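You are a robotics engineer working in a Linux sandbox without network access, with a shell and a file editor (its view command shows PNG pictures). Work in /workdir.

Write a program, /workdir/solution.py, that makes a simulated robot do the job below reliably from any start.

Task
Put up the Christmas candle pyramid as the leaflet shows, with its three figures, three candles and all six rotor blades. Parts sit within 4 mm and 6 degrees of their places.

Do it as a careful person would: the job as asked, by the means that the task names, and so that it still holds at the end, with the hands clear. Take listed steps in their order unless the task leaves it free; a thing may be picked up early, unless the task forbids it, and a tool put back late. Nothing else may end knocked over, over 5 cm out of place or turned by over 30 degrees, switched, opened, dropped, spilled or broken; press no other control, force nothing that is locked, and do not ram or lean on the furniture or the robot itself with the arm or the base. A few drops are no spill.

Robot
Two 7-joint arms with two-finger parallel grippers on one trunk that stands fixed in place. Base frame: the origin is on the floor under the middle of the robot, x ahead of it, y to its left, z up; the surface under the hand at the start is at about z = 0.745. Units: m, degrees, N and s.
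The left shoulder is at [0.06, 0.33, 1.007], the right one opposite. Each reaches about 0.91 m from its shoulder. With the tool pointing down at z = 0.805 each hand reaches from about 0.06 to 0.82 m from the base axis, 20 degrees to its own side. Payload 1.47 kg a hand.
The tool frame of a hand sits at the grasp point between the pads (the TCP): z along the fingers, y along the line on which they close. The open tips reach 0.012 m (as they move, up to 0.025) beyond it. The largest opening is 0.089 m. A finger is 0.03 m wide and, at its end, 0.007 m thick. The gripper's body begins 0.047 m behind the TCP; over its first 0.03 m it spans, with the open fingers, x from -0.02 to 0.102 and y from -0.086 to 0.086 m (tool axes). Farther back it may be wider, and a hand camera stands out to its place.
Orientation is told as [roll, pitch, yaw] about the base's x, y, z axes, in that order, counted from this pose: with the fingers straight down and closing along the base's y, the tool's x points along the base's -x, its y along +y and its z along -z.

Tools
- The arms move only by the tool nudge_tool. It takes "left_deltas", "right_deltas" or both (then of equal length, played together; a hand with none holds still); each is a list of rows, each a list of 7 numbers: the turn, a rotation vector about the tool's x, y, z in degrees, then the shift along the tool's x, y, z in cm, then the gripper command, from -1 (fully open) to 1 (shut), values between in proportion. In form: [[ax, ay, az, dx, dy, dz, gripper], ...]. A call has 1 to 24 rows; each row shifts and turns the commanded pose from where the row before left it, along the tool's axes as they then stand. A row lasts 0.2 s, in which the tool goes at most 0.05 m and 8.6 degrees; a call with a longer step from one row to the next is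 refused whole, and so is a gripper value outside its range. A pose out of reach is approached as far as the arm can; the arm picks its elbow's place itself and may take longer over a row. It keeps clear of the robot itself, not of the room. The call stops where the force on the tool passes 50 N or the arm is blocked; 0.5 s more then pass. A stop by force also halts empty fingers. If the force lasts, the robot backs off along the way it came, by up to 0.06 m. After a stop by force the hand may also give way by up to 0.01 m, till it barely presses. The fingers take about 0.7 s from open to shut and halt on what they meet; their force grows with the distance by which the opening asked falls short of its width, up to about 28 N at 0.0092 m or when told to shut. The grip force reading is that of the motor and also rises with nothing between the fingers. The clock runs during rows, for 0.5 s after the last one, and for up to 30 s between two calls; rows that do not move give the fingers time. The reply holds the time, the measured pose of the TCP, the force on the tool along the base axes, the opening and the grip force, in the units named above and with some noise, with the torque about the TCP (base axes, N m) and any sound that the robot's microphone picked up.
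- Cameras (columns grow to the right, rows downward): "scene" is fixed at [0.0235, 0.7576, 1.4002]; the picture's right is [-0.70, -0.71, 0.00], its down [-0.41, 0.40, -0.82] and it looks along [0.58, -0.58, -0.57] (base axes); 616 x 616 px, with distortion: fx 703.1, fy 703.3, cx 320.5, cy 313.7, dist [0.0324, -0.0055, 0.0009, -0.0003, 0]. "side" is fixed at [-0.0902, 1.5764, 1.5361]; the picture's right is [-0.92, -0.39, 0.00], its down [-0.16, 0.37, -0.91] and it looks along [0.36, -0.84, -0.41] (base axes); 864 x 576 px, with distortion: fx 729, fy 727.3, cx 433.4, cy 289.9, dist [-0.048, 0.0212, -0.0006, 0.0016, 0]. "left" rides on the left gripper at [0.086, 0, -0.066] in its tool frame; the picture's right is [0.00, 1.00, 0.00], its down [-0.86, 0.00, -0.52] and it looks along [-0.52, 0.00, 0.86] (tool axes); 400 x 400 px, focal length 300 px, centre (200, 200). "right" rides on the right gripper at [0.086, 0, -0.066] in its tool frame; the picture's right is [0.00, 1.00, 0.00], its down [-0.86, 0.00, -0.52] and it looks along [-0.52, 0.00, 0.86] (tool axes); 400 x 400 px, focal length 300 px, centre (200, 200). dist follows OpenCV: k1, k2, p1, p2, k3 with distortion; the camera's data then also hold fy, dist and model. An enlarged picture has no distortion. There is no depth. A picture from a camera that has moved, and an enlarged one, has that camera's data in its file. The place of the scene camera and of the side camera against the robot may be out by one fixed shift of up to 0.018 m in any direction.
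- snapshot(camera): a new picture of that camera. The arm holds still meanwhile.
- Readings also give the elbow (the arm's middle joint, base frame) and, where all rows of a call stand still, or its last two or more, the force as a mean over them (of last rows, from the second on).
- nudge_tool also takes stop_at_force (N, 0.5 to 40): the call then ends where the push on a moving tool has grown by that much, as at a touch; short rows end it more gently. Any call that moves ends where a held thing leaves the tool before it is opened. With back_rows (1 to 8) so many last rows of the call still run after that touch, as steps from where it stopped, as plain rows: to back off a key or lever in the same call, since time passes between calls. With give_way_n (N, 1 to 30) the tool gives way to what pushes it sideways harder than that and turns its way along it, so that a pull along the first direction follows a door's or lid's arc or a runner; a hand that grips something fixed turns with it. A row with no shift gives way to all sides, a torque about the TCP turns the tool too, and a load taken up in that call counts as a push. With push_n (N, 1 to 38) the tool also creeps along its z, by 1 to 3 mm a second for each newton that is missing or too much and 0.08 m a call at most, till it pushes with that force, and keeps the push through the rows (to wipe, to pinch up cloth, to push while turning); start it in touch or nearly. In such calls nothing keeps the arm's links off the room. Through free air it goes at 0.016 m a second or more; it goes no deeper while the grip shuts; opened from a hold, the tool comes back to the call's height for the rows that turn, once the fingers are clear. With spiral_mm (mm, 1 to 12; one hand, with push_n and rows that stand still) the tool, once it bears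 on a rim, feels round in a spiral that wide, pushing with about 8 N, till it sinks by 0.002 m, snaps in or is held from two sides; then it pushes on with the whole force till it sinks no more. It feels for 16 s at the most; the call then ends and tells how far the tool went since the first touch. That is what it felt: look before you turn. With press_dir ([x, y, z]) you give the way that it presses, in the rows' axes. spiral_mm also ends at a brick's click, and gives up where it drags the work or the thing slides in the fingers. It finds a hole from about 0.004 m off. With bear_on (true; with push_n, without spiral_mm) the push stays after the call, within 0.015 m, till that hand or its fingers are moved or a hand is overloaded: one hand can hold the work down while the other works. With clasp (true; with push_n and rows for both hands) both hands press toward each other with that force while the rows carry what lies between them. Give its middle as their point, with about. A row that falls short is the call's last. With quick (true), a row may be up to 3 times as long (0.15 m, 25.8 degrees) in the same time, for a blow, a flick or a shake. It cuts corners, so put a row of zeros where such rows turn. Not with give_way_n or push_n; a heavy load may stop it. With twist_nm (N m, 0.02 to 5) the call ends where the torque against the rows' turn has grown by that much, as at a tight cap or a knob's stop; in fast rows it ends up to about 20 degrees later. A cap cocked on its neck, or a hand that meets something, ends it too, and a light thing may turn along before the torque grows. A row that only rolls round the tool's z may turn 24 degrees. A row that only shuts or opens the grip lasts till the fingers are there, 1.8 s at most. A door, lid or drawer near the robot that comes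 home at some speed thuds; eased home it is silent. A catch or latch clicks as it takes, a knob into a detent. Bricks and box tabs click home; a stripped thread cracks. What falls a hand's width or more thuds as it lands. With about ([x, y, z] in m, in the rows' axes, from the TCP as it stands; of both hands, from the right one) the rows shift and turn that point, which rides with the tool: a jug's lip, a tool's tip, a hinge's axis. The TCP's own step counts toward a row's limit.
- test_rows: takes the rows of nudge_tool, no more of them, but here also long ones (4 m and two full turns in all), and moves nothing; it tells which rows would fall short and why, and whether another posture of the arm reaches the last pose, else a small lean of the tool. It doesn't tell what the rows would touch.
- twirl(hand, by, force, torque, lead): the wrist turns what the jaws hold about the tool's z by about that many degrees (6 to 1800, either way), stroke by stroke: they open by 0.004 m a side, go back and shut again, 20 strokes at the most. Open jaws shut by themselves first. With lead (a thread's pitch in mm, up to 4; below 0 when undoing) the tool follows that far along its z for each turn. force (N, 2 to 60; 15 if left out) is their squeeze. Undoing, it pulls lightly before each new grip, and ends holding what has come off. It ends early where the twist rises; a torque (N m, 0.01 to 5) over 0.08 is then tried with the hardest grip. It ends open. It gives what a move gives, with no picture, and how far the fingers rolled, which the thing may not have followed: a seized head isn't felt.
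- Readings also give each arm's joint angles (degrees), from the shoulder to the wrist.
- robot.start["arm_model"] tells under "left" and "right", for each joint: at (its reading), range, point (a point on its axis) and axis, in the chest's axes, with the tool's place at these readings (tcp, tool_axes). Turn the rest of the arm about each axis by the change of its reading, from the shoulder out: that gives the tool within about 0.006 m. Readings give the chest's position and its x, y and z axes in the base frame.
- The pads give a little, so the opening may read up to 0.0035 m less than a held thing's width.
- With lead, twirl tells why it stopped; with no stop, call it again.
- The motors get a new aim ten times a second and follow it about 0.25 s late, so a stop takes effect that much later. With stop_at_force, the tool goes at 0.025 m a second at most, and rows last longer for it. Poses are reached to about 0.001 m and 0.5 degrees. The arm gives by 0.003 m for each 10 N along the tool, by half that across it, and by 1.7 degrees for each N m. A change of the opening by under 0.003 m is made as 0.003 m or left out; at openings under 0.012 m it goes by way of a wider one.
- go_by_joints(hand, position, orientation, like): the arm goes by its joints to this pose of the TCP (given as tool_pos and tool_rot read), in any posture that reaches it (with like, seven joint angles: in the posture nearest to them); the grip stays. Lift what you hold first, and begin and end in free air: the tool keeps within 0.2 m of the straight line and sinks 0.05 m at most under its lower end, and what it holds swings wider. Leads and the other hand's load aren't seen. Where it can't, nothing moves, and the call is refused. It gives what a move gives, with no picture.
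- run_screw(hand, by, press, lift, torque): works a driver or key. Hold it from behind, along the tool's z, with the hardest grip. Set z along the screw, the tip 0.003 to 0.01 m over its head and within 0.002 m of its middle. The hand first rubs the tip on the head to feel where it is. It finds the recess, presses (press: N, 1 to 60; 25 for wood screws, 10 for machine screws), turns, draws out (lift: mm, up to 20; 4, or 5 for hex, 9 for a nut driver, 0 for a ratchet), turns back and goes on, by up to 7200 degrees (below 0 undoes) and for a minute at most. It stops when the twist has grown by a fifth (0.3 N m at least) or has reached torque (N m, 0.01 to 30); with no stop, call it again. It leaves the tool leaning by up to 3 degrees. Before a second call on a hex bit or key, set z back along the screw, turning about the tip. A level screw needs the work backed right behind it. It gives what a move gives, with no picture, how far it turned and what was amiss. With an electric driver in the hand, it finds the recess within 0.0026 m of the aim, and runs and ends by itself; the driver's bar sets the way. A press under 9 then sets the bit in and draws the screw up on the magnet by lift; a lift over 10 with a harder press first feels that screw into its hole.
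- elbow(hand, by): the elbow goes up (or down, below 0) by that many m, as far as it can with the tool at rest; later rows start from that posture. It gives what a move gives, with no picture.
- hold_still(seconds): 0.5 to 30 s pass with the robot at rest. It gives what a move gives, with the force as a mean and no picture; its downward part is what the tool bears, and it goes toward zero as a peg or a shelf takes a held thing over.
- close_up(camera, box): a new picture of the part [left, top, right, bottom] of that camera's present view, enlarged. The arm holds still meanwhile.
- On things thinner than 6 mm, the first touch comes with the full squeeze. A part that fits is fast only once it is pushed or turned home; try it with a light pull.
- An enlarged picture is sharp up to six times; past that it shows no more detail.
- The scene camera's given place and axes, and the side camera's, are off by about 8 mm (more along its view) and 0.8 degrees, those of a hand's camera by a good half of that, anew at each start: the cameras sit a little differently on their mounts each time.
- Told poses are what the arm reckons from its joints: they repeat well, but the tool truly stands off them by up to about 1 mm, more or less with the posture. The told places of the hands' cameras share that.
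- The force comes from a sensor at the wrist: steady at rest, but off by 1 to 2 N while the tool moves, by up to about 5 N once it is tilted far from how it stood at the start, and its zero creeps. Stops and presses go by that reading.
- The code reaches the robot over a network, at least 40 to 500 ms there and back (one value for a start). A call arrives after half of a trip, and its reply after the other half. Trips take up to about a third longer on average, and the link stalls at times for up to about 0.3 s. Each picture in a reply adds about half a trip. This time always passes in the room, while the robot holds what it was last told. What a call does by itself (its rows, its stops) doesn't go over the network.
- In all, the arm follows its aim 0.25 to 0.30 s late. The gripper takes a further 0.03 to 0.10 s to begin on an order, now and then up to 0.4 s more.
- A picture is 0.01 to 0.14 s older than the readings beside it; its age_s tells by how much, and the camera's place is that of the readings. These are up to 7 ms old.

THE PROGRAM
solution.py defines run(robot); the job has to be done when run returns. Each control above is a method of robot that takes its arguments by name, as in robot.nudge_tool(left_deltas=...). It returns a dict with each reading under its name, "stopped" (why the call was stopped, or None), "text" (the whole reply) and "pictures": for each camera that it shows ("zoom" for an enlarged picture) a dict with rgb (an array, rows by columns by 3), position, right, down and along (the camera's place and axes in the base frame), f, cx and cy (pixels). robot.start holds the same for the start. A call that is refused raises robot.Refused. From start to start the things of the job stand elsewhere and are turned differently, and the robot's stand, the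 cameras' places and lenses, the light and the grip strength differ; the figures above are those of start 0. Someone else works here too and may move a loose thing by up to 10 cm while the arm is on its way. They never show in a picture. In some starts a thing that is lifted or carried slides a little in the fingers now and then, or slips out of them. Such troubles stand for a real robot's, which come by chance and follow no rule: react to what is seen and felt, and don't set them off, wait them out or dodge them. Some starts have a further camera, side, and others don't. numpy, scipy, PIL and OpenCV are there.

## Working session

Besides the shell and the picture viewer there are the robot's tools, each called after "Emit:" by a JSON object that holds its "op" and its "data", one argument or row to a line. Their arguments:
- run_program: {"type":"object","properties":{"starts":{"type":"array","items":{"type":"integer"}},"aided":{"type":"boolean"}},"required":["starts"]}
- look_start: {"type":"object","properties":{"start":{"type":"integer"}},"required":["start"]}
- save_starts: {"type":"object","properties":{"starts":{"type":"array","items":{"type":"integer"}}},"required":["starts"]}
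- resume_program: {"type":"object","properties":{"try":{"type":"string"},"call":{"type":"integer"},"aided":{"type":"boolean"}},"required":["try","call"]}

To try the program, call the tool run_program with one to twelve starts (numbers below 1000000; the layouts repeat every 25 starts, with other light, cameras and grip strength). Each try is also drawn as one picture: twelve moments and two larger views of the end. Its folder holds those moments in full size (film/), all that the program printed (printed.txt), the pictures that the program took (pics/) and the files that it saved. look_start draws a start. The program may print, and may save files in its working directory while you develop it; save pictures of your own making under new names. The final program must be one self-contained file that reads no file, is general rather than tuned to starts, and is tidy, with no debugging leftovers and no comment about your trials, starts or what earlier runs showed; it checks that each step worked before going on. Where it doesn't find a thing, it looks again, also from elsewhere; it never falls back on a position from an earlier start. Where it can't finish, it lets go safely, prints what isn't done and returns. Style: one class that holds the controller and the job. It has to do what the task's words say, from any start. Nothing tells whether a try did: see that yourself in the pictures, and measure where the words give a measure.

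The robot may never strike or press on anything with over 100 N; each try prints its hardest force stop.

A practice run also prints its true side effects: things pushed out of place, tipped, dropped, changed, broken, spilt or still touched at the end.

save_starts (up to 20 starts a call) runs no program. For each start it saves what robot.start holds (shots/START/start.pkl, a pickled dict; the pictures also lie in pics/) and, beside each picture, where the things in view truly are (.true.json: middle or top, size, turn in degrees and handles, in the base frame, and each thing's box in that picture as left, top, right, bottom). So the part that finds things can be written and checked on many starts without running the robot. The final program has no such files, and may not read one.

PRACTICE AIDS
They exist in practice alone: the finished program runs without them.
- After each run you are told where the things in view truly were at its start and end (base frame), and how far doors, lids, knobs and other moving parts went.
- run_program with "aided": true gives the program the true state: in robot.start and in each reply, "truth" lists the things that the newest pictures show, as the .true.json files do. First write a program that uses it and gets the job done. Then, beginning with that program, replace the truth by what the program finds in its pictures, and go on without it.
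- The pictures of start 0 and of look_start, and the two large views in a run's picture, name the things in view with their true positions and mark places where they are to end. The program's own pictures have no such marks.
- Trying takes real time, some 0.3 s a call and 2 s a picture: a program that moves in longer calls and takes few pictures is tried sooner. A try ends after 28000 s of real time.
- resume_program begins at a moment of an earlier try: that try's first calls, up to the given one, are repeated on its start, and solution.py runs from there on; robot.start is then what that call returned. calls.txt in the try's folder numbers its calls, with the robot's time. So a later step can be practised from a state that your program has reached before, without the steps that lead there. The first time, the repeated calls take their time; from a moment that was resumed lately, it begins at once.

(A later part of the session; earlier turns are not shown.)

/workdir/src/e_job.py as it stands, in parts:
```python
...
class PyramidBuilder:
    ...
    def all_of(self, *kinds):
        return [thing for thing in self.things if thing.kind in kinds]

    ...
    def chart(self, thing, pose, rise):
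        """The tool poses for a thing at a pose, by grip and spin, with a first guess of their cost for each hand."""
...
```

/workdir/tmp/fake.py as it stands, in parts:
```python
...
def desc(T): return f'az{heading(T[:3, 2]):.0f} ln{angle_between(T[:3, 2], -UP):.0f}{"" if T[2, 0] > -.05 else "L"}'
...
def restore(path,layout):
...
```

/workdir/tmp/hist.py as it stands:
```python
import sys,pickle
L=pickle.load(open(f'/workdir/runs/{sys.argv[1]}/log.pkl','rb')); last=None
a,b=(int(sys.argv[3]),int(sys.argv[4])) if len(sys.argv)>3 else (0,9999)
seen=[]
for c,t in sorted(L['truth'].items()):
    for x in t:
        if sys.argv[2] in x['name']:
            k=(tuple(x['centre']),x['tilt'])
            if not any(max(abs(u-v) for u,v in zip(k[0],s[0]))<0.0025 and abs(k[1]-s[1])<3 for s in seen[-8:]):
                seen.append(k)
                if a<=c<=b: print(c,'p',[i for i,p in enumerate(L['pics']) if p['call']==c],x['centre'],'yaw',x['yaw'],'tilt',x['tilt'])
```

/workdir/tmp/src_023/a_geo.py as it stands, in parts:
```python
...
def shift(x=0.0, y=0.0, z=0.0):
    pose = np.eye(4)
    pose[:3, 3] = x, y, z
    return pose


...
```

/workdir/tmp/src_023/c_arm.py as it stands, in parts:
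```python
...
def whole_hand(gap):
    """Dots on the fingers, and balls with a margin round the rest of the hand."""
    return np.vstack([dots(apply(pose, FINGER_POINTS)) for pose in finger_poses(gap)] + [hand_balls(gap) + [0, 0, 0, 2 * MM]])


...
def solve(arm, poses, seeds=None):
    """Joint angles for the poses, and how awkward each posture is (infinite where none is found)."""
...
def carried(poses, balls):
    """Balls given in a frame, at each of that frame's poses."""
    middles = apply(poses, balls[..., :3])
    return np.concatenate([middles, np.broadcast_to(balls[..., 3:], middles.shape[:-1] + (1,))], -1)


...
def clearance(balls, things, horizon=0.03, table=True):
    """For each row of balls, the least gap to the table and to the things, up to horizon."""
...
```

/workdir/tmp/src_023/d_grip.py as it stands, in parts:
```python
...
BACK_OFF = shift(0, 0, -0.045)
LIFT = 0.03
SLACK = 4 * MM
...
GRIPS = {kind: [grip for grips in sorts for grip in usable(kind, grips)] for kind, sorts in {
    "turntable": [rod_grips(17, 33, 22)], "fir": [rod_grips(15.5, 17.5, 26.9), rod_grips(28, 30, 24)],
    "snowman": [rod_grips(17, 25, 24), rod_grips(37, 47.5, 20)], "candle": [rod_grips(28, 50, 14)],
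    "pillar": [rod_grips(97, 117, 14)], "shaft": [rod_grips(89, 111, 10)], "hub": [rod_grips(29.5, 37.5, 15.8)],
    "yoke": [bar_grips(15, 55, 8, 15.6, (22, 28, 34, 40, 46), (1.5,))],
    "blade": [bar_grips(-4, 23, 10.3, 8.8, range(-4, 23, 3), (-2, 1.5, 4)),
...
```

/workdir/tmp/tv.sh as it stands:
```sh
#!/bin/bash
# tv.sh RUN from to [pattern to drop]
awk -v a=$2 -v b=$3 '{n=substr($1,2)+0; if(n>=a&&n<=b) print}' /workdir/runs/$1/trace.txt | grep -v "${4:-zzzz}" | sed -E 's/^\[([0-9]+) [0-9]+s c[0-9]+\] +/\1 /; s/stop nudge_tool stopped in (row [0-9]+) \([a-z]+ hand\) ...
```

View /workdir/tmp/a.png

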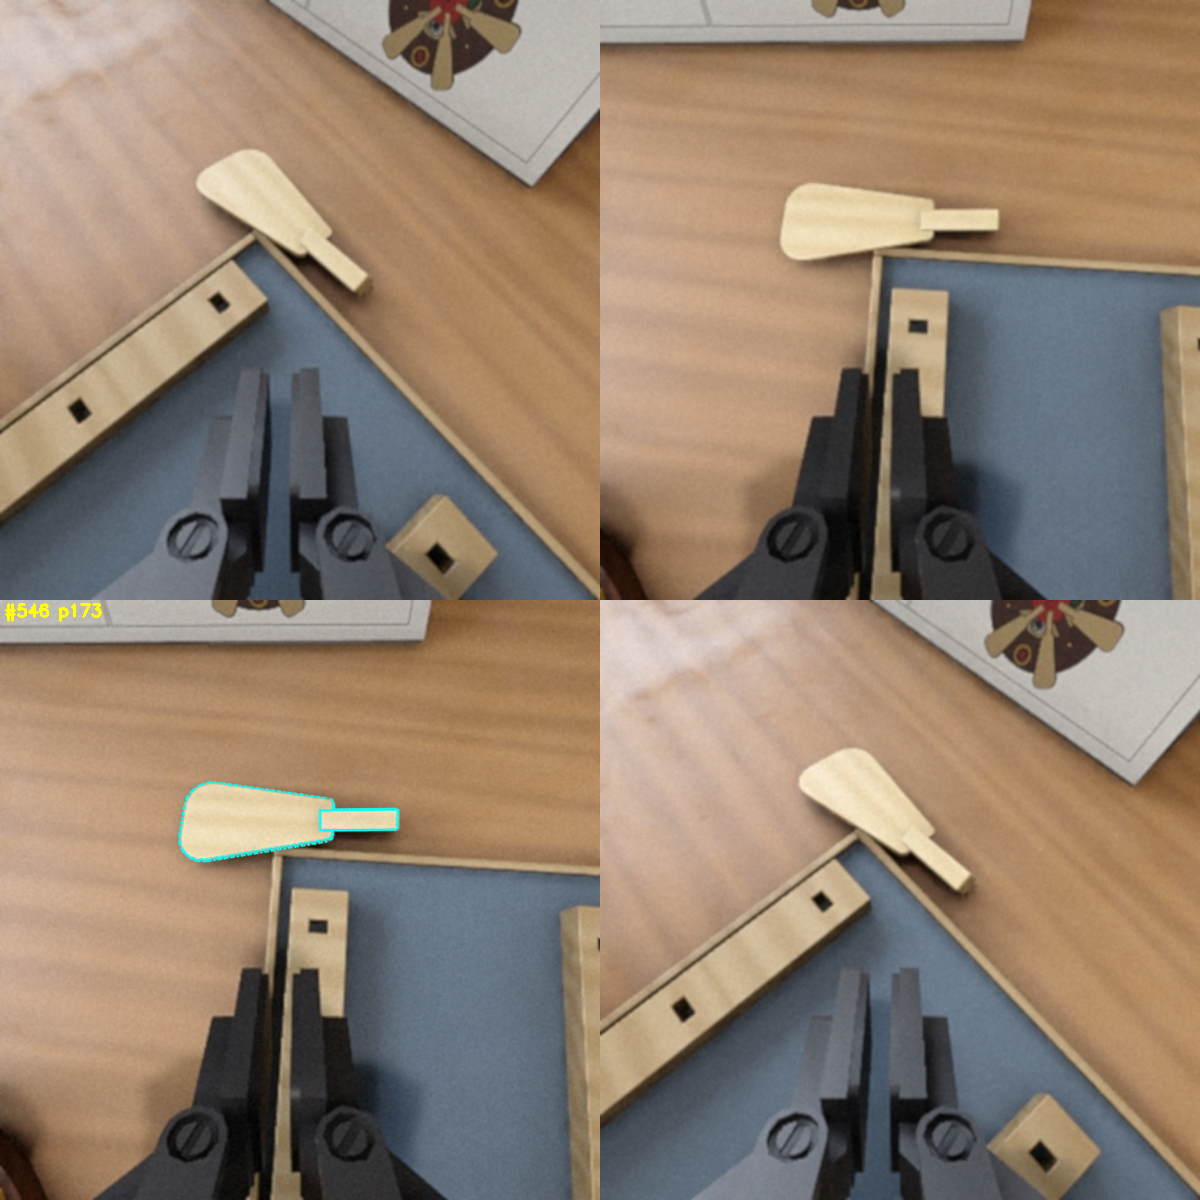

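```bash
cd /workdir; cat > tmp/t4.py <<'E'
exec(open('tmp/fake.py').read())
import time
r,b=restore('runs/026_start41/ck1001.pkl',41)
bl=[t for t in b.all_of('blade') if not t.parent][0]
st=b.chart(bl,bl.pose,LIFT)
G=GRIPS['blade']; tools=st.tools[:,0]
q,c=solve(b.arms['right'],tools)
rows={}
for g,T in enumerate(tools):
    balls=carried(T,whole_hand(G[g].width+2*SLACK))
    gt=clearance(balls,[]); gtr=clearance(balls,b.all_of('blade tray'),table=False); gl=clearance(balls,b.all_of('leaflet'),table=False)
    far=[solve(b.arms['right'],P,q[g])[1][0] for P in (T@BACK_OFF,shift(0,0,LIFT)@T)]
    key=(desc(T),round(G[g].width*1e3,1))
    rows.setdefault(key,[]).append((min(gt,gtr,gl)*1e3,gt*1e3,gtr*1e3,gl*1e3,c[g],*far))
for k,v in rows.items(): print(k,len(v),np.round(max(v),1))
E
OMP_NUM_THREADS=1 python3 tmp/t4.py
```

```text
('az-54 ln40L', np.float64(8.8)) 13 [-0.7  5.9 -0.7 30.   0.4  0.4  0.4]
('az-43 ln33L', np.float64(8.8)) 20 [-0.4 10.3 -0.4 30.   0.3  0.3  0.3]
('az20 ln24', np.float64(8.8)) 1 [ 0.2 10.9  0.2 30.   0.1  0.1  0.1]
('az41 ln29', np.float64(8.8)) 3 [-1.2  9.  -1.2 30.   0.2  0.2  0.2]
('az56 ln35', np.float64(8.8)) 8 [-1.1  9.2 -1.1 30.   0.3  0.3  0.3]
('az66 ln43', np.float64(8.8)) 10 [-1.4  6.3 -1.4 30.   0.4  0.4  0.4]
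('az74 ln51', np.float64(8.8)) 14 [-1.1  6.4 -1.1 30.   0.5  0.5  0.5]
('az41 ln29L', np.float64(8.8)) 3 [-1.2  9.  -1.2 30.   0.2  0.2  0.2]
('az20 ln24L', np.float64(8.8)) 1 [ 0.2 10.9  0.2 30.   0.1  0.1  0.1]
('az-26 ln27', np.float64(8.8)) 20 [-0.8  9.8 -0.8 30.   0.2  0.2  0.2]
('az-43 ln33', np.float64(8.8)) 20 [-0.4 10.3 -0.4 30.   0.3  0.3  0.3]
('az-54 ln40', np.float64(8.8)) 13 [-0.7  5.9 -0.7 30.   0.4  0.4  0.4]
('az-63 ln48', np.float64(8.8)) 13 [-1.   6.3 -1.  30.   1.1  0.9  1. ]
('az-69 ln57', np.float64(8.8)) 11 [-1.1  9.  -1.1 30.   inf  inf  inf]
('az-74 ln66', np.float64(8.8)) 8 [-1.1  9.4 -1.1 30.   inf  inf  inf]
('az-33 ln62L', np.float64(12.8)) 8 [-12.4  -4.  -12.4  30.    0.7   0.7   0.7]
('az-22 ln58L', np.float64(12.8)) 8 [-9.4 -1.4 -9.4 30.   0.9  0.9  0.9]
('az2 ln54L', np.float64(12.8)) 8 [-9.  -1.9 -9.  30.   0.2  0.2  0.2]
('az14 ln53', np.float64(12.8)) 12 [-6.9  0.2 -6.9 30.   0.2  0.2  0.2]
('az26 ln54', np.float64(12.8)) 7 [-6.   0.9 -6.  30.   0.3  0.3  0.3]
('az38 ln56', np.float64(12.8)) 8 [-6.5  0.4 -6.5 30.   inf  inf  inf]
('az50 ln59', np.float64(12.8)) 9 [-9.1 -2.3 -9.1 30.   inf  inf  inf]
('az60 ln64', np.float64(12.8)) 9 [-11.5  -9.6 -11.5  30.    inf   inf   inf]
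('az26 ln54L', np.float64(12.8)) 7 [-6.   0.9 -6.  30.   0.3  0.3  0.3]
('az-11 ln55', np.float64(12.8)) 8 [-7.1 -0.1 -7.1 30.   0.4  0.4  0.4]
('az-22 ln58', np.float64(12.8)) 8 [-8.5 -1.4 -8.5 30.   inf  inf  inf]
('az-33 ln62', np.float64(12.8)) 8 [-11.3  -4.  -11.3  30.    inf   inf   inf]
('az-43 ln66', np.float64(12.8)) 8 [-14.4  -9.6 -14.4  30.    inf   inf   inf]
('az-52 ln71', np.float64(12.8)) 9 [-15.1 -15.1 -14.9  30.    inf   inf   inf]
('az-60 ln77', np.float64(12.8)) 8 [-17.7 -17.7 -16.6  30.    inf   inf   inf]
('az-99 ln33L', np.float64(12.8)) 8 [ 5.8 13.2  5.8 30.   inf  inf  inf]
('az-104 ln24L', np.float64(12.8)) 8 [ 5.7 13.   5.7 30.   inf  inf  inf]
('az130 ln9', np.float64(12.8)) 3 [ 5.8 13.1  5.8 30.   inf  inf  inf]
('az109 ln18', np.float64(12.8)) 5 [ 6.1 13.6  6.1 30.   inf  inf  inf]
('az102 ln28', np.float64(12.8)) 7 [ 6.4 14.1  6.4 30.   inf  inf  inf]
('az98 ln38', np.float64(12.8)) 7 [ 5.8 13.3  5.8 30.   inf  inf  inf]
('az96 ln47', np.float64(12.8)) 8 [ 6.  13.3  6.  30.   inf  inf  inf]
('az109 ln18L', np.float64(12.8)) 5 [ 6.1 13.6  6.1 30.   inf  inf  inf]
('az130 ln9L', np.float64(12.8)) 3 [ 5.8 13.1  5.8 30.   inf  inf  inf]
('az-115 ln14', np.float64(12.8)) 8 [ 5.6 12.7  5.6 30.   inf  inf  inf]
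('az-104 ln24', np.float64(12.8)) 8 [ 5.7 13.   5.7 30.   inf  inf  inf]
('az-99 ln33', np.float64(12.8)) 8 [ 5.8 13.2  5.8 30.   inf  inf  inf]
('az-96 ln43', np.float64(12.8)) 7 [ 5.8 13.4  5.8 30.   inf  inf  inf]
('az-94 ln53', np.float64(12.8)) 7 [ 5.8 13.3  5.8 30.   inf  inf  inf]
('az-93 ln63', np.float64(12.8)) 7 [ 6.6 13.9  6.6 30.   inf  inf  inf]
('az-135 ln48L', np.float64(13.3)) 4 [ 0.4  4.3 11.4  0.4  inf  inf  inf]
('az-146 ln42L', np.float64(13.3)) 3 [ 2.9  3.3 10.4  2.9  inf  inf  inf]
('az150 ln39', np.float64(13.3)) 1 [ 4.6  4.6 11.7 19.2  inf  inf  inf]
('az136 ln43', np.float64(13.3)) 4 [ 5.8  5.8 12.8 23.1  inf  inf  inf]
('az125 ln49', np.float64(13.3)) 4 [ 5.1  5.1 12.2 27.6  inf  inf  inf]
('az115 ln55', np.float64(13.3)) 4 [ 5.1  5.1 12.4 29.7  inf  inf  inf]
('az150 ln39L', np.float64(13.3)) 1 [ 4.6  4.6 11.7 19.2  inf  inf  inf]
('az-161 ln38', np.float64(13.3)) 1 [2.2 2.2 9.2 6.7 inf inf inf]
('az-146 ln42', np.float64(13.3)) 3 [ 2.9  3.3 10.4  2.9  inf  inf  inf]
('az-135 ln48', np.float64(13.3)) 4 [ 0.4  4.3 11.4  0.4  inf  inf  inf]
('az-125 ln55', np.float64(13.3)) 4 [-0.9  5.3 12.2 -0.9  inf  inf  inf]
('az-117 ln62', np.float64(13.3)) 5 [-1.5  5.1 12.2 -1.5  inf  inf  inf]
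('az-110 ln70', np.float64(13.3)) 4 [-0.1  5.7 13.  -0.1  inf  inf  inf]
```

```bash
cd /workdir; cat > tmp/pk.py <<'E'
import glob,re,sys
for f in sorted(glob.glob('runs/0[2-9]*/trace.txt')):
    kind=None
    if f<'runs/'+sys.argv[1]: continue
    for l in open(f):
        if 'TAKE' in l: kind=l.split('TAKE')[1].split()[0]; take=l.split('TAKE')[1].strip()
        if '  insert ' in l: d=' '.join(l.split('insert')[1].split()[:2]); seat=l.split('seat')[1].split()[:6]
        if 'inserted' in l: ok=l.split('inserted')[1].split()[0]
        if 'pecks' in l and kind=='blade':
            p=eval(l.split('pecks')[1]); print(f[5:16],l.split()[0][1:],d,'yaw',seat[5],ok,len(p),p[-2:])
E
python3 tmp/pk.py 020; python3 tmp/hist.py 026_start41 blade | head -20
```

```text
022_start50 718 az16 lean46 yaw 16.4 True 2 [[0.2, -0.0, 1.4], [0.7, 0.1, 1.0]]
022_start50 753 az-175 lean1 yaw -163.9 True 2 [[0.0, 0.5, 1.4], [-0.7, 0.6, 0.9]]
022_start50 786 az-44 lean35 yaw -44.5 True 2 [[-0.2, 0.5, 0.1], [-0.0, 1.0, -0.5]]
022_start50 815 az78 lean49 yaw -104.9 True 2 [[-0.0, 1.6, -0.3], [-0.8, 1.4, -1.0]]
022_start50 854 az76 lean55 yaw 74.7 True 2 [[0.4, -0.1, 1.2], [1.2, -1.1, 0.7]]
022_start50 921 az-12 lean39 yaw 163.3 True 6 [[-0.4, -0.7, -0.7], [-0.1, -1.7, -1.1]]
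022_start73 869 az-72 lean34 yaw -72.2 True 2 [[0.5, 0.2, 1.2], [-0.3, 1.1, 0.7]]
022_start73 907 az-69 lean8 yaw 108.3 True 2 [[0.4, -0.3, -4.4], [-0.7, -1.8, -5.4]]
022_start73 939 az48 lean45 yaw -131.5 True 2 [[0.0, -0.6, 0.6], [0.2, 0.4, -2.4]]
022_start73 980 az-132 lean34 yaw 48.2 True 2 [[0.7, 0.4, -1.9], [1.2, -0.1, -3.1]]
022_start73 1019 az-12 lean31 yaw 168.3 True 2 [[-1.6, -0.5, 0.6], [-1.1, -0.2, 0.4]]
022_start73 1066 az105 lean40 yaw -71.5 True 2 [[-0.2, 0.8, -0.1], [0.2, 0.4, -1.9]]
023_start52 536 az56 lean15 yaw -125.1 True 2 [[0.2, 0.2, 0.1], [-0.9, 0.1, -0.6]]
023_start52 568 az1 lean48 yaw 176.0 True 2 [[-0.6, -0.4, -0.2], [-0.5, -0.9, -1.3]]
023_start52 599 az2 lean22 yaw -3.5 True 2 [[-0.2, -0.3, -0.8], [0.4, 0.4, -1.3]]
023_start52 632 az53 lean40 yaw 57.0 True 2 [[1.3, -0.1, -1.2], [2.0, -1.2, -2.8]]
023_start52 676 az88 lean45 yaw -94.4 True 2 [[-0.6, 0.5, -0.1], [-0.7, 0.8, -1.2]]
023_start52 735 az-33 lean38 yaw 146.3 True 2 [[0.6, 0.2, -1.5], [0.3, -1.1, -3.0]]
023_start64 622 az88 lean15 yaw -94.3 True 2 [[-0.0, 0.2, 0.7], [-0.1, 1.3, 0.1]]
023_start64 695 az178 lean6 yaw 86.1 True 2 [[0.1, -0.0, -2.2], [0.6, 0.0, -2.7]]
023_start64 816 az-36 lean45 yaw 145.8 True 2 [[0.3, -0.4, -0.4], [0.2, -1.3, -1.9]]
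023_start64 849 az21 lean38 yaw -155.2 True 2 [[0.4, -0.8, -2.0], [0.1, -0.6, -2.2]]
023_start64 968 az113 lean34 yaw -66.1 True 3 [[-0.5, 1.2, -2.8], [-0.2, 2.3, -5.1]]
023_start70 558 az42 lean15 yaw 40.5 True 2 [[-0.2, -1.1, -0.3], [0.1, -1.3, -1.7]]
023_start70 623 az30 lean8 yaw -139.2 True 2 [[0.6, 1.2, -1.6], [0.8, 1.6, -2.8]]
023_start70 665 az101 lean48 yaw -79.1 True 2 [[-0.6, 1.0, -1.1], [-0.5, 2.2, -1.9]]
023_start70 704 az-13 lean45 yaw 162.9 True 2 [[0.1, 0.2, 0.8], [0.5, -1.5, -0.6]]
023_start70 755 az98 lean42 yaw -78.9 True 2 [[0.7, -0.4, -1.0], [0.6, -0.3, -2.7]]
023_start70 799 az41 lean44 yaw 41.7 True 2 [[0.2, -0.3, -0.4], [1.5, -0.5, -0.6]]
026_start28 621 az24 lean26 yaw 26.9 True 2 [[1.1, -0.6, -0.3], [1.6, -1.3, -0.7]]
026_start28 680 az25 lean10 yaw -153.4 True 2 [[1.3, 0.3, -3.1], [0.5, 1.6, -3.7]]
026_start28 711 az87 lean45 yaw -93.4 True 2 [[-0.0, -0.0, 0.8], [-0.5, 0.3, -2.0]]
026_start28 752 az-29 lean43 yaw 145.9 True 2 [[-0.1, -0.5, -0.2], [-0.8, -0.8, -0.9]]
026_start28 796 az112 lean44 yaw -64.4 True 2 [[0.0, 0.1, 0.4], [-0.2, 0.7, -1.1]]
026_start28 831 az51 lean39 yaw 55.1 True 2 [[0.4, -0.3, 0.3], [0.9, -1.2, -1.2]]
026_start32 560 az44 lean14 yaw -135.1 True 2 [[-0.8, -0.1, 0.9], [-2.0, 0.1, 0.1]]
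026_start32 594 az51 lean23 yaw 45.7 True 2 [[0.2, 1.0, 0.4], [1.5, 0.5, -1.3]]
026_start32 635 az-15 lean55 yaw 165.9 True 2 [[0.9, -0.3, -4.9], [0.5, 0.4, -10.0]]
026_start32 668 az-16 lean43 yaw -14.3 True 2 [[0.7, -0.9, -1.8], [0.7, 0.3, -3.1]]
026_start32 754 az75 lean36 yaw -104.3 True 2 [[-0.4, 0.3, 0.5], [-0.9, 1.4, 0.2]]
026_start32 815 az-13 lean35 yaw 165.7 True 2 [[1.3, -0.7, -1.5], [0.7, -1.0, -2.2]]
026_start32 911 az-19 lean39 yaw 164.6 True 2 [[-0.1, 1.0, 1.2], [-0.0, 0.6, -2.7]]
026_start41 598 az-30 lean6 yaw 148.6 False 5 [[0.0, -1.1, 10.9], [0.5, 0.1, 11.7]]
026_start41 648 az-36 lean6 yaw 145.4 False 11 [[0.7, 0.1, 10.5], [1.3, 0.2, 10.1]]
026_start41 714 az-41 lean6 yaw 142.8 False 17 [[-1.7, -0.7, 10.3], [2.3, -0.5, 10.4]]
026_start41 790 az-63 lean7 yaw 141.3 True 20 [[-1.9, -0.7, -0.2], [-2.3, -1.1, -0.7]]
026_start41 830 az-44 lean19 yaw -38.2 True 2 [[1.3, -0.2, -2.4], [2.0, 0.4, -3.1]]
026_start41 868 az80 lean46 yaw -98.1 True 4 [[1.2, 0.9, -0.1], [0.3, 1.8, -0.6]]
026_start41 896 az26 lean38 yaw -157.8 True 2 [[-0.8, 0.5, 2.5], [-1.0, -0.2, 2.1]]
026_start41 933 az24 lean61 yaw 22.0 True 2 [[-0.9, -0.4, 2.2], [-0.0, -0.1, 1.9]]
026_start86 619 az-26 lean16 yaw -22.0 True 2 [[-0.2, 0.4, -0.6], [1.0, 0.2, -1.1]]
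026_start86 650 az-21 lean48 yaw 158.3 True 2 [[-0.6, -0.9, 0.2], [-1.5, -1.1, -0.4]]
026_start86 704 az100 lean43 yaw -81.9 False 5 [[1.4, -0.2, 9.4], [0.7, 0.9, 9.3]]
026_start86 726 az97 lean49 yaw -80.1 True 2 [[-0.8, 0.7, -2.0], [-0.7, 1.5, -2.8]]
026_start86 771 az95 lean39 yaw 100.0 True 2 [[1.1, -0.9, -2.4], [1.6, -1.5, -5.0]]
026_start86 804 az37 lean45 yaw -141.3 True 2 [[-0.7, 0.7, -0.1], [-1.2, 0.8, -1.5]]
026_start86 871 az99 lean40 yaw -81.2 True 2 [[0.1, -0.1, 0.0], [0.2, 0.7, -0.5]]
11 p [0] [0.798, -0.151, 0.753] yaw 91.0 tilt 24
11 p [0] [0.837, -0.328, 0.752] yaw 88.0 tilt 34
577 p [123] [0.511, 0.055, 0.928] yaw 149.0 tilt 24
580 p [125] [0.521, 0.05, 0.958] yaw 149.0 tilt 3
582 p [126] [0.521, 0.049, 0.922] yaw 149.0 tilt 3
611 p [130] [0.523, 0.053, 0.958] yaw 145.0 tilt 2
613 p [131] [0.523, 0.053, 0.923] yaw 145.0 tilt 1
650 p [132] [0.515, 0.059, 0.929] yaw 146.0 tilt 25
661 p [135] [0.526, 0.055, 0.958] yaw 143.0 tilt 1
663 p [136] [0.798, -0.151, 0.753] yaw 91.0 tilt 24
716 p [137] [0.518, 0.061, 0.929] yaw 143.0 tilt 25
727 p [140] [0.543, 0.073, 0.929] yaw 141.0 tilt 1
731 p [141] [0.528, 0.057, 0.923] yaw 141.0 tilt 1
793 p [142] [0.525, 0.059, 0.898] yaw 142.0 tilt 10
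833 p [150] [0.526, 0.057, 0.903] yaw 142.0 tilt 4
871 p [157] [0.525, 0.055, 0.906] yaw 142.0 tilt 5
899 p [164] [0.522, 0.052, 0.904] yaw 142.0 tilt 8
```

```bash
cd /workdir; W=600 tmp/tv.sh 026_start41 570 795 'touch\|stop nudge\|detect\|appraise\|lifted\|letgo\|ENTER\|dF\|sup 0.[0-3]' | grep -v 'fit#.*hub.*sup 0.[45]' | cut -c1-520; python3 tmp/hist.py 026_start41 hub 500 800;  W=400 tmp/tv.sh 026_start86 680 730 'touch\|stop nudge\|detect\|appraise\|lifted\|letgo\|ENTER\|dF\|sup 0.[0-4]'
```

```text
577 fit#237 hub p [123] sup 0.85 by [ 1.1 -1.2 0.6] [-0.1 -0.9 0.1] -> 576.2 16.4 889.0 -0.4 0.6 148.5
577 fit#240 hub p [123] sup 0.82 by [0.9 1.4 0.6] [ 0.2 -0.8 0.1] -> 576.2 16.4 889.0 0.2 0.6 -151.5
577 fit#243 hub p [123] sup 0.82 by [-1.6 2.4 0.6] [ 0.4 -0.6 0.2] -> 576.3 16.4 889.0 0.6 0.2 -91.5
577 fit#244 hub p [123] sup 0.83 by [-1.2 -0.9 0.2] [-0. -0.6 0.2] -> 576.2 16.4 889.3 -0.3 0.5 148.6
577 fit#247 hub p [123] sup 0.84 by [-0.7 -0.4 0.2] [-0. -0.6 0.1] -> 576.2 16.4 889.3 0.3 0.5 -151.5
577 fit#250 hub p [123] sup 0.82 by [-0.7 0.2 0.1] [ 0.1 -0.6 0.1] -> 576.2 16.4 889.3 0.6 0.1 -91.5
578 fit#251 blade p [124] sup 0.63 by [-0.7 0.5 0.4] [ 0.4 0.2 -0.2] -> 547.2 32.4 945.6 -0.3 24.5 148.0
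578 fit#252 blade p [124] sup 0.45 by [ 4.9 -3.3 -5.6] [-0.6 -2.3 0.2] -> 552.2 29.2 941.6 -0.8 27.2 148.2
580 fit#253 hub p [123, 125] sup 0.77 by [-0.1 -0. -0.5] [-0.1 0.3 -0. ] -> 576.0 16.3 888.8 0.3 0.2 -151.5
580 fit#254 hub p [123, 125] sup 0.77 by [ 0.1 -0. -0. ] [-0.1 -0.1 0. ] -> 576.1 16.2 889.2 0.4 0.3 -151.5
582 SLID?
582 fit#257 hub p [123, 125, 126] sup 0.64 by [-0.1 -0. -0.2] [0.1 0.2 0.1] -> 576.0 16.3 889.0 0.2 0.1 -151.4
583 insert az-30 lean6 seat 560.6 25.7 902.9 0.0 0.3 148.6 from -0.0 0.2 15.2 -0.2 -0.1 -0.2 F [ 0.3 0.2 -0.9]
598 inserted False 0.4 0.6 25.5 -0.2 -0.1 -0.1 F [-0.1 -0.1 -0.9]
598 pecks [[-0.2, -0.9, 11.1], [-0.6, -0.3, 11.1], [0.3, -0.4, 11.0], [0.0, -1.1, 10.9], [0.5, 0.1, 11.7]]
598 SETBACK in place : the blade did not go in
600 fit#258 hub p [127] sup 0.85 by [-0.3 -1.2 0.2] [ 0.3 -0.8 -3.1] -> 576.4 16.5 889.1 -0.5 0.7 145.5
600 fit#261 hub p [127] sup 0.82 by [0.2 0.1 0.1] [ 0.2 -0.6 -3.1] -> 576.4 16.5 889.1 0.3 0.8 -154.5
600 fit#264 hub p [127] sup 0.84 by [-0.7 1.2 0.1] [-0. -0.5 -3.1] -> 576.4 16.5 889.1 0.8 0.2 -94.5
600 fit#265 hub p [127] sup 0.85 by [-1.1 -0.8 0. ] [ 0.1 -0.8 -3.1] -> 576.4 16.5 889.2 -0.5 0.6 145.5
600 fit#268 hub p [127] sup 0.83 by [-0.5 -0.4 0. ] [ 0. -0.8 -3.1] -> 576.4 16.4 889.2 0.4 0.7 -154.5
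600 fit#271 hub p [127] sup 0.84 by [-0.6 0.3 -0. ] [ 0.1 -0.8 -3.1] -> 576.4 16.4 889.2 0.8 0.1 -94.5
601 fit#272 blade p [128] sup 0.62 by [-0.7 0.6 0.5] [ 0.4 0.4 -0.2] -> 547.4 32.9 944.9 -0.3 24.8 148.2
601 fit#273 blade p [128] sup 0.50 by [ 4.9 -2.8 -6.5] [-0.6 -2. -0.3] -> 552.3 29.8 939.8 -0.7 27.3 147.9
609 fit#274 finger p [129] sup 0.76 by [-0.9 -0.6 1.4] [ 0. 0. -0.] -> -1.0 -0.1 1.4 0.0 0.0 -0.0
609 fit#275 blade p [128] sup 0.43 by [ 5.2 -3. -8.2] [-1.5 -3. -0.2] -> 552.3 29.8 939.0 -0.5 28.6 148.0
609 fit#276 blade p [128] sup 0.63 by [ 1.8 -0.8 -10.1] [-2.7 -5.9 -0.2] -> 546.2 33.7 937.5 -0.9 17.7 148.1
609 fit#277 blade p [128] sup 0.44 by [-1.2 0.9 -0.8] [ 5.8 8.4 -0.1] -> 552.5 29.7 940.0 -0.7 29.1 148.0
609 fit#278 blade p [128] sup 0.72 by [ 2.8 -2.6 -10.5] [3.2 2.7 1.6] -> 544.7 35.4 927.4 -1.5 -8.6 150.3
609 fit#280 blade p [128] sup 0.69 by [-0.1 0.2 -0.3] [ 0.5 -0. -0.1] -> 546.0 33.7 937.0 -1.3 17.5 147.8
609 fit#281 blade p [128] sup 0.68 by [-0. 0. -0.] [ 0.1 -0. -0. ] -> 546.0 33.7 936.9 -1.4 17.5 147.8
609 fit#282 blade p [128, 129] sup 0.69 by [-1.2 0.7 -0. ] [0.9 0.5 0.4] -> 547.2 33.1 944.1 -0.7 24.4 148.6
609 fit#283 blade p [128, 129] sup 0.67 by [ 4. -2.5 -8.5] [ -6.4 -11.5 0.3] -> 547.2 33.2 944.1 -0.7 24.4 148.6
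609 fit#284 blade p [128, 129] sup 0.68 by [-8. 4.8 6.8] [ 8.1 12.5 0.5] -> 547.2 33.2 944.1 -0.6 24.4 148.6
609 fit#287 blade p [128, 129] sup 0.66 by [-0. -0. -0.] [ 0. -0. 0.1] -> 547.2 33.2 944.1 -0.8 24.4 148.6
609 fit#288 blade p [128] sup 0.64 by [ 0.2 0.1 -0. ] [-0.4 -0.1 -0.5] -> 547.2 33.0 944.3 -0.5 24.7 148.2
609 MEASURED 2 1.3 -0.1 -0.2 -0.7 -0.9 0.2
611 fit#289 hub p [127, 129, 130] sup 0.78 by [-0.1 -0. -0.1] [-0.2 0.5 -0.1] -> 576.1 16.4 889.1 -0.0 0.3 145.4
613 SLID?
613 fit#292 hub p [127, 129, 130, 131] sup 0.70 by [ 0. -0. -0.] [-0.1 -0.1 -0.1] -> 576.2 16.3 889.1 -0.0 0.5 145.4
614 insert az-36 lean6 seat 561.3 26.6 902.9 -0.0 0.5 145.4 from 0.5 0.1 14.8 -0.1 -0.0 -0.0 F [ 0.2 -0.2 -1.2]
648 inserted False 1.1 0.3 25.5 -0.3 -0.0 0.1 F [ 0. -0.2 -1. ]
648 pecks [[-0.7, -0.2, 9.9], [-0.4, -0.2, 10.2], [0.4, -1.0, 10.2], [-0.0, -1.7, 10.2], [-0.1, -0.7, 10.1], [-1.7, -0.8, 10.2], [-0.6, -1.0, 10.0], [-1.0, 0.2, 9.9], [0.6, -1.6, 10.3], [0.7, 0.1, 10.5], [1.3, 0.2, 10.1]]
648 SETBACK in place : the blade did not go in
650 fit#293 hub p [132] sup 0.83 by [-0.7 -1.2 0.2] [ 0.3 -0.9 -2.7] -> 576.2 16.3 889.3 -0.9 0.1 82.7
650 fit#296 hub p [132] sup 0.84 by [-0.2 -0. 0.2] [ 0.2 -0.6 -2.7] -> 576.2 16.4 889.3 -0.5 0.8 142.7
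650 fit#299 hub p [132] sup 0.84 by [-1. 1. 0.2] [-0.2 -0.4 -2.7] -> 576.2 16.4 889.3 0.3 0.8 -157.3
650 fit#300 hub p [132] sup 0.83 by [-1.4 -0.9 0.2] [-0.1 -0.9 -2.7] -> 576.2 16.3 889.4 -0.9 0.0 82.7
650 fit#303 hub p [132] sup 0.84 by [-0.8 -0.5 0.1] [-0. -0.9 -2.7] -> 576.2 16.4 889.3 -0.5 0.7 142.7
650 fit#306 hub p [132] sup 0.84 by [-0.9 0.2 0.2] [-0. -0.8 -2.7] -> 576.2 16.4 889.3 0.4 0.7 -157.3
651 fit#307 blade p [133] sup 0.63 by [ 0.1 0.2 -0.1] [-0.5 -0. -0.6] -> 549.1 35.0 945.8 0.2 25.3 145.2
651 fit#308 blade p [133] sup 0.49 by [ 4.5 -2.9 -6.9] [-0.4 -0.7 -0.5] -> 553.4 32.0 939.4 -0.3 25.8 145.1
659 fit#309 finger p [134] sup 0.78 by [-0.9 -0.6 1.1] [-0. 0. 0.] -> -1.0 -0.8 1.1 -0.0 0.0 0.0
659 fit#310 blade p [133] sup 0.46 by [ 4.5 -2.9 -7. ] [-0.3 -0.8 -0.4] -> 553.4 32.1 939.3 -0.4 25.8 145.1
659 fit#311 blade p [133] sup 0.64 by [ 4.3 -2.7 -8. ] [-6.2 -8.2 -0.5] -> 549.1 35.0 943.7 0.2 21.3 145.1
659 fit#312 blade p [133] sup 0.47 by [ 1.8 -0.8 -6.3] [-1. -1.8 -0.8] -> 552.2 32.8 943.5 -0.4 41.0 144.8
659 fit#313 blade p [133] sup 0.58 by [ 4.7 -3.5 -4.5] [2. 2.5 0.2] -> 547.4 36.3 935.4 -0.6 -8.2 145.6
659 fit#314 blade p [133] sup 0.49 by [-3.1 2.6 -0. ] [ 1.5 2.3 -1.7] -> 551.2 33.3 951.0 0.4 52.2 144.6
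659 fit#315 blade p [133] sup 0.63 by [ 0. 0. -0.1] [-0.2 -0. -0.1] -> 549.1 35.0 943.8 0.3 21.4 145.1
659 fit#316 blade p [133] sup 0.64 by [ 0. -0. -0.] [-0. -0. 0.] -> 549.1 35.0 943.8 0.3 21.5 145.1
659 fit#317 blade p [133, 134] sup 0.65 by [ 0. -0.1 0.2] [-0.1 -0. -0. ] -> 549.3 35.0 945.9 -0.1 25.1 145.6
659 fit#318 blade p [133, 134] sup 0.65 by [ 5. -3.7 -8.6] [ -8.1 -11.5 0. ] -> 549.3 35.0 945.9 -0.1 25.1 145.6
659 fit#319 blade p [133, 134] sup 0.66 by [-6.6 4.5 7.2] [ 7.9 11.5 -0.2] -> 549.3 35.0 945.9 -0.1 25.1 145.6
659 fit#322 blade p [133, 134] sup 0.65 by [-0. -0. -0.] [0. 0. 0.] -> 549.3 35.0 945.9 -0.1 25.1 145.6
659 fit#323 blade p [133] sup 0.65 by [ 0.1 0.3 -0.1] [-0.3 -0.1 -0.5] -> 549.1 35.0 946.0 0.1 25.4 145.2
659 MEASURED 2 -0.2 0.1 0.2 0.1 0.1 0.0
661 fit#324 hub p [132, 134, 135] sup 0.77 by [ 0.2 -0.4 0.1] [0.1 0.5 0.1] -> 576.2 16.0 889.4 -0.3 0.3 142.8
663 fit#325 blade p [136] sup 0.44 by [ 0.2 -0. -0.2] [-0.4 -0.1 -0.2] -> 561.5 26.3 921.1 -0.1 0.4 142.6
663 fit#326 blade p [136] sup 0.46 by [-0.3 -1.9 3.1] [2.9 5.8 1.2] -> 561.1 25.6 919.1 0.8 -6.3 144.0
663 fit#327 hub p [132, 134, 135, 136] sup 0.72 by [ 0. -0. -0.1] [-0.1 0. 0. ] -> 576.2 15.9 889.3 -0.2 0.3 142.8
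664 insert az-41 lean6 seat 561.8 26.8 903.2 -0.2 0.3 142.8 from -0.2 0.1 14.7 0.1 0.0 -0.1 F [-0.2 0. -0.8]
714 inserted False 2.0 0.2 26.2 0.0 0.0 -0.1 F [-0.1 -0.4 -1.2]
714 pecks [[-0.7, -0.1, 10.3], [-0.8, -0.5, 10.2], [1.0, -0.3, 10.4], [-0.1, -1.0, 10.2], [0.0, -0.3, 10.3], [-1.4, -0.4, 10.3], [-0.4, -1.7, 10.3], [-0.6, 0.2, 10.2], [0.5, -1.2, 10.2], [1.0, 0.6, 11.1], [1.5, -0.5, 10.3], [-1.2, -1.1, 10.4], [-0.9, 0.0, 10.0], [0.3, -1.5, 10.3], [0.8, 0.0, 10.2], [-1.7, -0.7, 10.3], [2.3, -0.5, 10.4]]
714 SETBACK in place : the blade did not go in
716 fit#328 hub p [137] sup 0.83 by [ 0.4 -0.4 0.1] [ 0.2 -0.6 -1.4] -> 576.8 16.9 889.4 -0.8 0.1 81.4
716 fit#331 hub p [137] sup 0.85 by [0.4 1. 0.1] [ 0. -0.4 -1.4] -> 576.8 16.9 889.4 -0.4 0.6 141.4
716 fit#334 hub p [137] sup 0.85 by [-0.7 1.7 0. ] [-0.3 -0.5 -1.4] -> 576.8 16.9 889.4 0.2 0.7 -158.7
716 fit#335 hub p [137] sup 0.83 by [-0.7 -0.3 0.1] [-0.1 -0.7 -1.4] -> 576.8 16.9 889.3 -0.7 0.0 81.4
716 fit#338 hub p [137] sup 0.85 by [-0.1 0.1 0.1] [-0.1 -0.7 -1.4] -> 576.8 16.9 889.3 -0.4 0.6 141.4
716 fit#341 hub p [137] sup 0.84 by [-0.2 0.8 0.1] [-0. -0.6 -1.4] -> 576.8 16.9 889.3 0.3 0.6 -158.6
717 fit#342 blade p [138] sup 0.47 by [-0.3 -0.4 0. ] [-0.6 0.4 0.1] -> 551.4 35.0 946.3 0.2 24.9 143.3
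717 fit#343 blade p [138] sup 0.63 by [-1.3 -0.9 -0.4] [0.6 1.2 1.3] -> 551.2 34.9 944.9 -0.3 23.6 144.3
717 SLID?
725 fit#344 finger p [139] sup 0.58 by [-1. -0.9 0.9] [0. 0. 0.] -> -1.1 -0.9 0.9 0.0 0.0 0.0
725 fit#345 blade p [138] sup 0.65 by [-1.3 -0.9 -0.4] [0.6 1.1 1.3] -> 551.2 34.9 945.0 -0.4 23.6 144.3
725 fit#346 blade p [138] sup 0.54 by [ 3.5 -3.7 1. ] [1.1 3.3 0. ] -> 552.7 33.4 942.6 0.4 7.6 143.1
725 fit#347 blade p [138] sup 0.43 by [ 1.2 -0.5 -4.5] [ 2. 1.7 -0.6] -> 555.6 31.8 942.9 -1.3 36.3 141.9
725 fit#348 blade p [138] sup 0.46 by [-0.4 0. 1.9] [ 3.1 5.8 -0.5] -> 543.9 40.0 939.8 0.4 -11.6 142.2
725 fit#350 blade p [138] sup 0.62 by [ 0.1 -0. 0. ] [ 0.3 -0.6 0.1] -> 551.2 34.8 945.2 -1.1 23.9 144.1
725 fit#351 blade p [138] sup 0.65 by [ 0. 0. -0.] [ 0.1 -0.1 -0. ] -> 551.2 34.8 945.2 -1.2 24.0 144.0
725 fit#352 blade p [138, 139] sup 0.66 by [-0.3 -0.6 -0.3] [ 0.5 -0.6 0.4] -> 551.3 34.7 946.2 -1.4 25.1 143.0
725 fit#353 blade p [138, 139] sup 0.62 by [ 4.7 -4. -9. ] [ -9. -11. 0.] -> 551.5 35.0 946.3 -0.1 25.1 143.1
725 fit#354 blade p [138, 139] sup 0.67 by [-6.7 4.3 6.8] [ 8.9 10.5 0.5] -> 551.3 34.7 946.2 -1.5 25.1 143.0
725 fit#357 blade p [138, 139] sup 0.66 by [-0.1 -0.1 -0. ] [ 0.4 -0.2 0.2] -> 551.3 34.7 946.2 -1.9 25.1 143.0
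725 fit#358 blade p [138] sup 0.64 by [-0.3 -0.2 0.1] [0.1 0.2 0.4] -> 551.3 34.7 946.2 -1.9 24.9 143.4
725 MEASURED 2 0.1 0.6 -0.1 -1.4 0.2 0.1
727 fit#359 hub p [137, 139, 140] sup 0.78 by [ 0.1 -0.3 0.2] [-0.1 0.3 -0. ] -> 576.8 16.6 889.5 -0.2 0.5 141.3
731 fit#360 blade p [141] sup 0.61 by [-0. -0.6 -0.5] [ 0.5 -0.7 0.3] -> 563.2 27.1 921.0 -1.1 0.9 141.7
731 fit#361 blade p [141] sup 0.65 by [-0.9 -0.2 -0.5] [2. 1.6 0.7] -> 562.4 27.9 918.8 -0.9 -1.8 142.1
731 fit#362 hub p [137, 139, 140, 141] sup 0.69 by [-0. -0. 0.] [ 0. -0.2 -0.1] -> 576.9 16.6 889.6 -0.3 0.6 141.3
732 insert az-63 lean7 seat 562.7 27.9 903.4 -0.3 0.6 141.3 from -0.2 -0.1 15.0 0.1 -0.1 0.1 F [-0.3 -0.4 -0.9]
790 inserted True -2.3 -1.1 -0.7 -0.4 0.2 0.1 F [-0.4 -0.3 6.1]
790 pecks [[0.4, -0.8, 9.5], [0.0, -1.0, 9.3], [1.3, -1.3, 9.6], [-0.0, -1.2, 9.8], [0.3, -0.4, 9.8], [-1.0, -0.3, 9.7], [-1.7, -1.2, 9.9], [-0.9, -0.0, 9.7], [-0.0, -1.3, 9.8], [-0.4, 0.8, 9.7], [1.9, -0.6, 9.5], [-1.3, -0.6, 9.7], [-2.2, 0.5, 9.8], [0.9, -1.2, 9.7], [1.3, 0.5, 9.6], [-2.0, -0.8, 9.6], [2.4, -0.8, 9.6], [-2.0, -1.3, 9.6], [-1.9, -0.7, -0.2], [-2.3, -1.1, -0.7]]
793 fit#377 blade p [142] sup 0.75 by [0. 0.4 0.4] [-1. 0.1 0.2] -> 560.3 30.5 902.5 1.5 9.3 142.2
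793 VERIFIED blade True
793 TAKE blade 592.6 -392.6 761.8 -34.3 7.5 61.1 right cost 3.0 w9 az-13 lean34 
545 p [116] [0.576, 0.06, 0.959] yaw -92.0 tilt 1
548 p [118] [0.613, -0.007, 0.936] yaw -92.0 tilt 1
550 p [119] [0.576, 0.017, 0.931] yaw -92.0 tilt 1
557 p [120] [0.576, 0.017, 0.912] yaw -92.0 tilt 0
793 p [142] [0.575, 0.02, 0.913] yaw -98.0 tilt 5
683 fit#337 finger p [141] sup 0.77 by [1.5 0.6 1.1] [-0. 0. -0.] -> 1.3 0.4 1.2 -0.0 0.0 -0.0
683 fit#338 blade p [140] sup 0.62 by [ 0.1 -0.1 1.9] [-2.7 -2.1 -1.6] -> 580.8 103.6 948.3 2.0 -3.3 -83.9
683 fit#340 blade p [140] sup 0.78 by [ 3.3 -3.6 4.1] [-7.7 -4.5 0.4] -> 581.3 105.3 949.0 3.7 5.3 -81.3
683 fit#343 blade p [140] sup 0.78 by [ 0.2 -0.7 2.1] [-3.4 -0.6 0.1] -> 581.4 104.6 948.4 3.8 1.9 -81.1
683 fit#344 blade p [140] sup 0.81 by [ 0. -0. 0.1] [-0.2 -0. 0. ] -> 581.4 104.6 948.3 3.8 1.6 -81.1
683 fit#345 blade p [140, 141] sup 0.60 by [ 2.9 -1.6 -1.4] [-0.7 -2.1 1. ] -> 581.5 101.9 946.5 2.3 -1.4 -81.3
683 fit#346 blade p [140, 141] sup 0.51 by [-0.6 2.3 -8.1] [ 9.8 -0.8 -1.8] -> 581.0 102.9 946.4 2.2 -4.8 -84.4
683 fit#347 blade p [140, 141] sup 0.58 by [ 3.5 -5.4 6.6] [-14.3 -3.8 1. ] -> 581.2 103.2 946.4 2.0 -1.1 -81.0
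683 fit#350 blade p [140, 141] sup 0.67 by [-0.2 -0. 0.2] [-0.6 1.9 0. ] -> 581.2 101.9 946.5 0.4 -1.7 -81.2
683 fit#351 blade p [140] sup 0.58 by [ 0. 0.2 -0.2] [0.2 0. 0.1] -> 581.2 102.1 946.4 0.4 -1.6 -81.1
683 MEASURED 2 -0.6 2.3 -0.3 3.5 2.3 1.1
685 fit#352 hub p [139, 141, 142] sup 0.56 by [ 0.2 0.1 -0.7] [0.1 0.4 0.5] -> 619.5 163.7 888.5 -0.1 -0.3 98.1
685 fit#353 hub p [139, 141, 142] sup 0.59 by [ 0. -0.2 -0. ] [0. 0.1 0. ] -> 619.6 163.6 889.2 -0.1 -0.3 98.1
687 fit#354 blade p [143] sup 0.78 by [-0.3 -0.5 0.4] [-0.5 0.3 -0.2] -> 621.7 145.2 922.2 -0.1 0.0 -82.0
687 fit#355 blade p [143] sup 0.70 by [-0.3 -0.5 0.5] [-0.7 0.4 -0.2] -> 621.7 145.2 922.2 -0.1 -0.1 -82.0
687 fit#356 hub p [139, 141, 142, 143] sup 0.61 by [-0. 0.1 -0.4] [ 0.1 -0.1 -0. ] -> 619.6 163.6 888.7 -0.1 -0.3 98.1
687 fit#357 hub p [139, 141, 142, 143] sup 0.62 by [ 0. -0.1 -0. ] [-0. 0. 0.] -> 619.6 163.5 889.2 -0.1 -0.3 98.1
688 insert az100 lean43 seat 622.1 145.6 903.1 0.1 0.3 -81.9 from 0.4 -0.1 15.2 -0.0 0.1 -0.2 F [-0.6 0.3 -0.5]
704 inserted False -0.4 0.8 25.3 -0.0 0.1 -0.2 F [-0.5 0.2 -0.7]
704 pecks [[0.2, 1.2, 9.4], [-0.7, 1.1, 9.4], [1.0, 0.3, 9.1], [1.4, -0.2, 9.4], [0.7, 0.9, 9.3]]
704 SETBACK in place : the blade did not go in
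706 fit#361 hub p [144] sup 0.75 by [0.6 0.5 0.2] [ 0.1 -0.1 1.2] -> 620.3 164.1 889.3 -0.2 -0.5 99.3
706 fit#368 hub p [144] sup 0.75 by [ 0.5 -0.6 0.1] [ 0.4 -0.1 1.2] -> 620.2 164.2 889.3 -0.2 -0.4 99.3
707 fit#372 blade p [145] sup 0.75 by [-0.4 -0.4 -0.1] [-0.4 0.6 0.3] -> 602.2 127.7 945.9 0.5 25.7 -81.6
707 fit#373 blade p [145] sup 0.78 by [-1.3 -0.4 -0.5] [-0.8 1.2 -0.7] -> 602.3 127.9 945.3 -0.3 25.4 -83.0
717 fit#374 finger p [146] sup 0.77 by [ 1.6 0.3 -0.1] [-0. 0. -0.] -> 0.8 0.1 0.3 -0.0 0.0 -0.0
717 fit#375 blade p [145] sup 0.79 by [-1.3 -0.4 -0.5] [-0.8 1.2 -0.6] -> 602.2 127.9 945.3 -0.2 25.4 -82.8
717 fit#376 blade p [145] sup 0.82 by [-1.7 2.9 -0.5] [-0.7 1. -0.9] -> 602.2 127.1 941.5 -0.0 11.5 -82.1
717 fit#377 blade p [145] sup 0.77 by [ 3.3 -7.4 4. ] [-10.4 -3.2 0.6] -> 604.1 127.9 947.5 3.1 29.2 -80.6
717 fit#378 blade p [145] sup 0.79 by [-1.3 5.3 1.8] [ 3.1 0.8 -0.8] -> 603.0 124.1 943.9 0.4 -0.8 -81.0
717 fit#380 blade p [145] sup 0.83 by [-0.3 -0. -0.1] [-0. 0.1 -0.7] -> 602.5 128.0 945.2 -0.4 25.4 -83.6
717 fit#381 blade p [145] sup 0.83 by [-0. -0. -0.] [-0. 0. -0.1] -> 602.5 128.0 945.2 -0.4 25.4 -83.7
717 fit#382 blade p [145, 146] sup 0.69 by [-1.6 -3.1 0.7] [-4.9 3.9 0.1] -> 602.0 126.3 943.7 -3.8 21.7 -83.5
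717 fit#383 blade p [145, 146] sup 0.55 by [-2.7 4.7 -5.5] [ 8.3 3.1 -2. ] -> 602.4 127.5 943.8 -1.0 20.7 -83.5
717 fit#387 blade p [145, 146] sup 0.71 by [-0.2 -0. 0.1] [-0.2 0.8 0.1] -> 601.9 126.3 943.7 -4.7 21.5 -83.7
717 fit#388 blade p [145] sup 0.77 by [0. 1.3 0.2] [ 0.7 -0. 0.2] -> 601.8 127.4 944.5 -4.6 22.2 -83.5
717 MEASURED 2 2.5 -1.0 -1.6 -4.9 -4.5 -1.9
719 fit#389 hub p [144, 146, 147] sup 0.63 by [-0.1 -0. -1. ] [ 0.5 -0.7 0.4] -> 620.5 164.3 888.3 -1.0 -0.8 99.8
719 fit#390 hub p [144, 146, 147] sup 0.59 by [-0.2 -0.3 -0. ] [ 1.2 -0.6 0.1] -> 620.5 164.5 889.2 -1.7 -1.9 99.9
721 fit#391 blade p [148] sup 0.57 by [ 0.5 0.4 -0.1] [0.1 0.4 1.3] -> 623.1 144.7 920.1 1.3 2.0 -79.0
721 fit#392 blade p [148] sup 0.79 by [0.3 1.9 0.5] [1.6 0.7 1.5] -> 622.7 146.1 921.9 1.2 3.6 -78.8
721 SLID?
721 fit#393 hub p [144, 146, 147, 148] sup 0.61 by [ 0.2 0.1 -0.5] [-0.4 0.6 0.1] -> 620.4 164.5 888.6 -1.1 -1.7 100.0
721 fit#394 hub p [144, 146, 147, 148] sup 0.58 by [-0. -0.1 -0. ] [ 0.3 0. -0.1] -> 620.3 164.5 889.2 -1.1 -1.9 99.9
722 insert az97 lean49 seat 623.2 146.3 902.6 1.1 1.9 -80.1 from 1.0 0.4 15.0 0.2 0.1 -0.1 F [-0.6 0.2 -0.6]
726 inserted True -0.7 1.5 -2.8 0.5 0.5 -0.2 F [-0.6 -0.5 5.3]
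726 pecks [[-0.8, 0.7, -2.0], [-0.7, 1.5, -2.8]]
729 fit#398 hub p [149] sup 0.72 by [ 0.4 -4.3 0.4] [ 3.9 0.4 -0.4] -> 620.5 161.8 889.7 -1.3 -5.9 99.5
729 fit#405 hub p [149] sup 0.73 by [-0.2 0. 0.5] [ 0.5 -1.2 -0.5] -> 620.5 161.8 889.8 -1.3 -6.0 99.5
729 fit#409 blade p [149] sup 0.83 by [ 0.2 -0.1 -1.1] [ 1.7 -0.4 0.1] -> 623.5 142.4 902.0 1.9 11.6 -80.2
729 VERIFIED blade True
729 TAKE blade 566.6 -18.0 765.0 -1.3 1.7 -90.2 right cost 4.1 w9 az-92 lean33 
```

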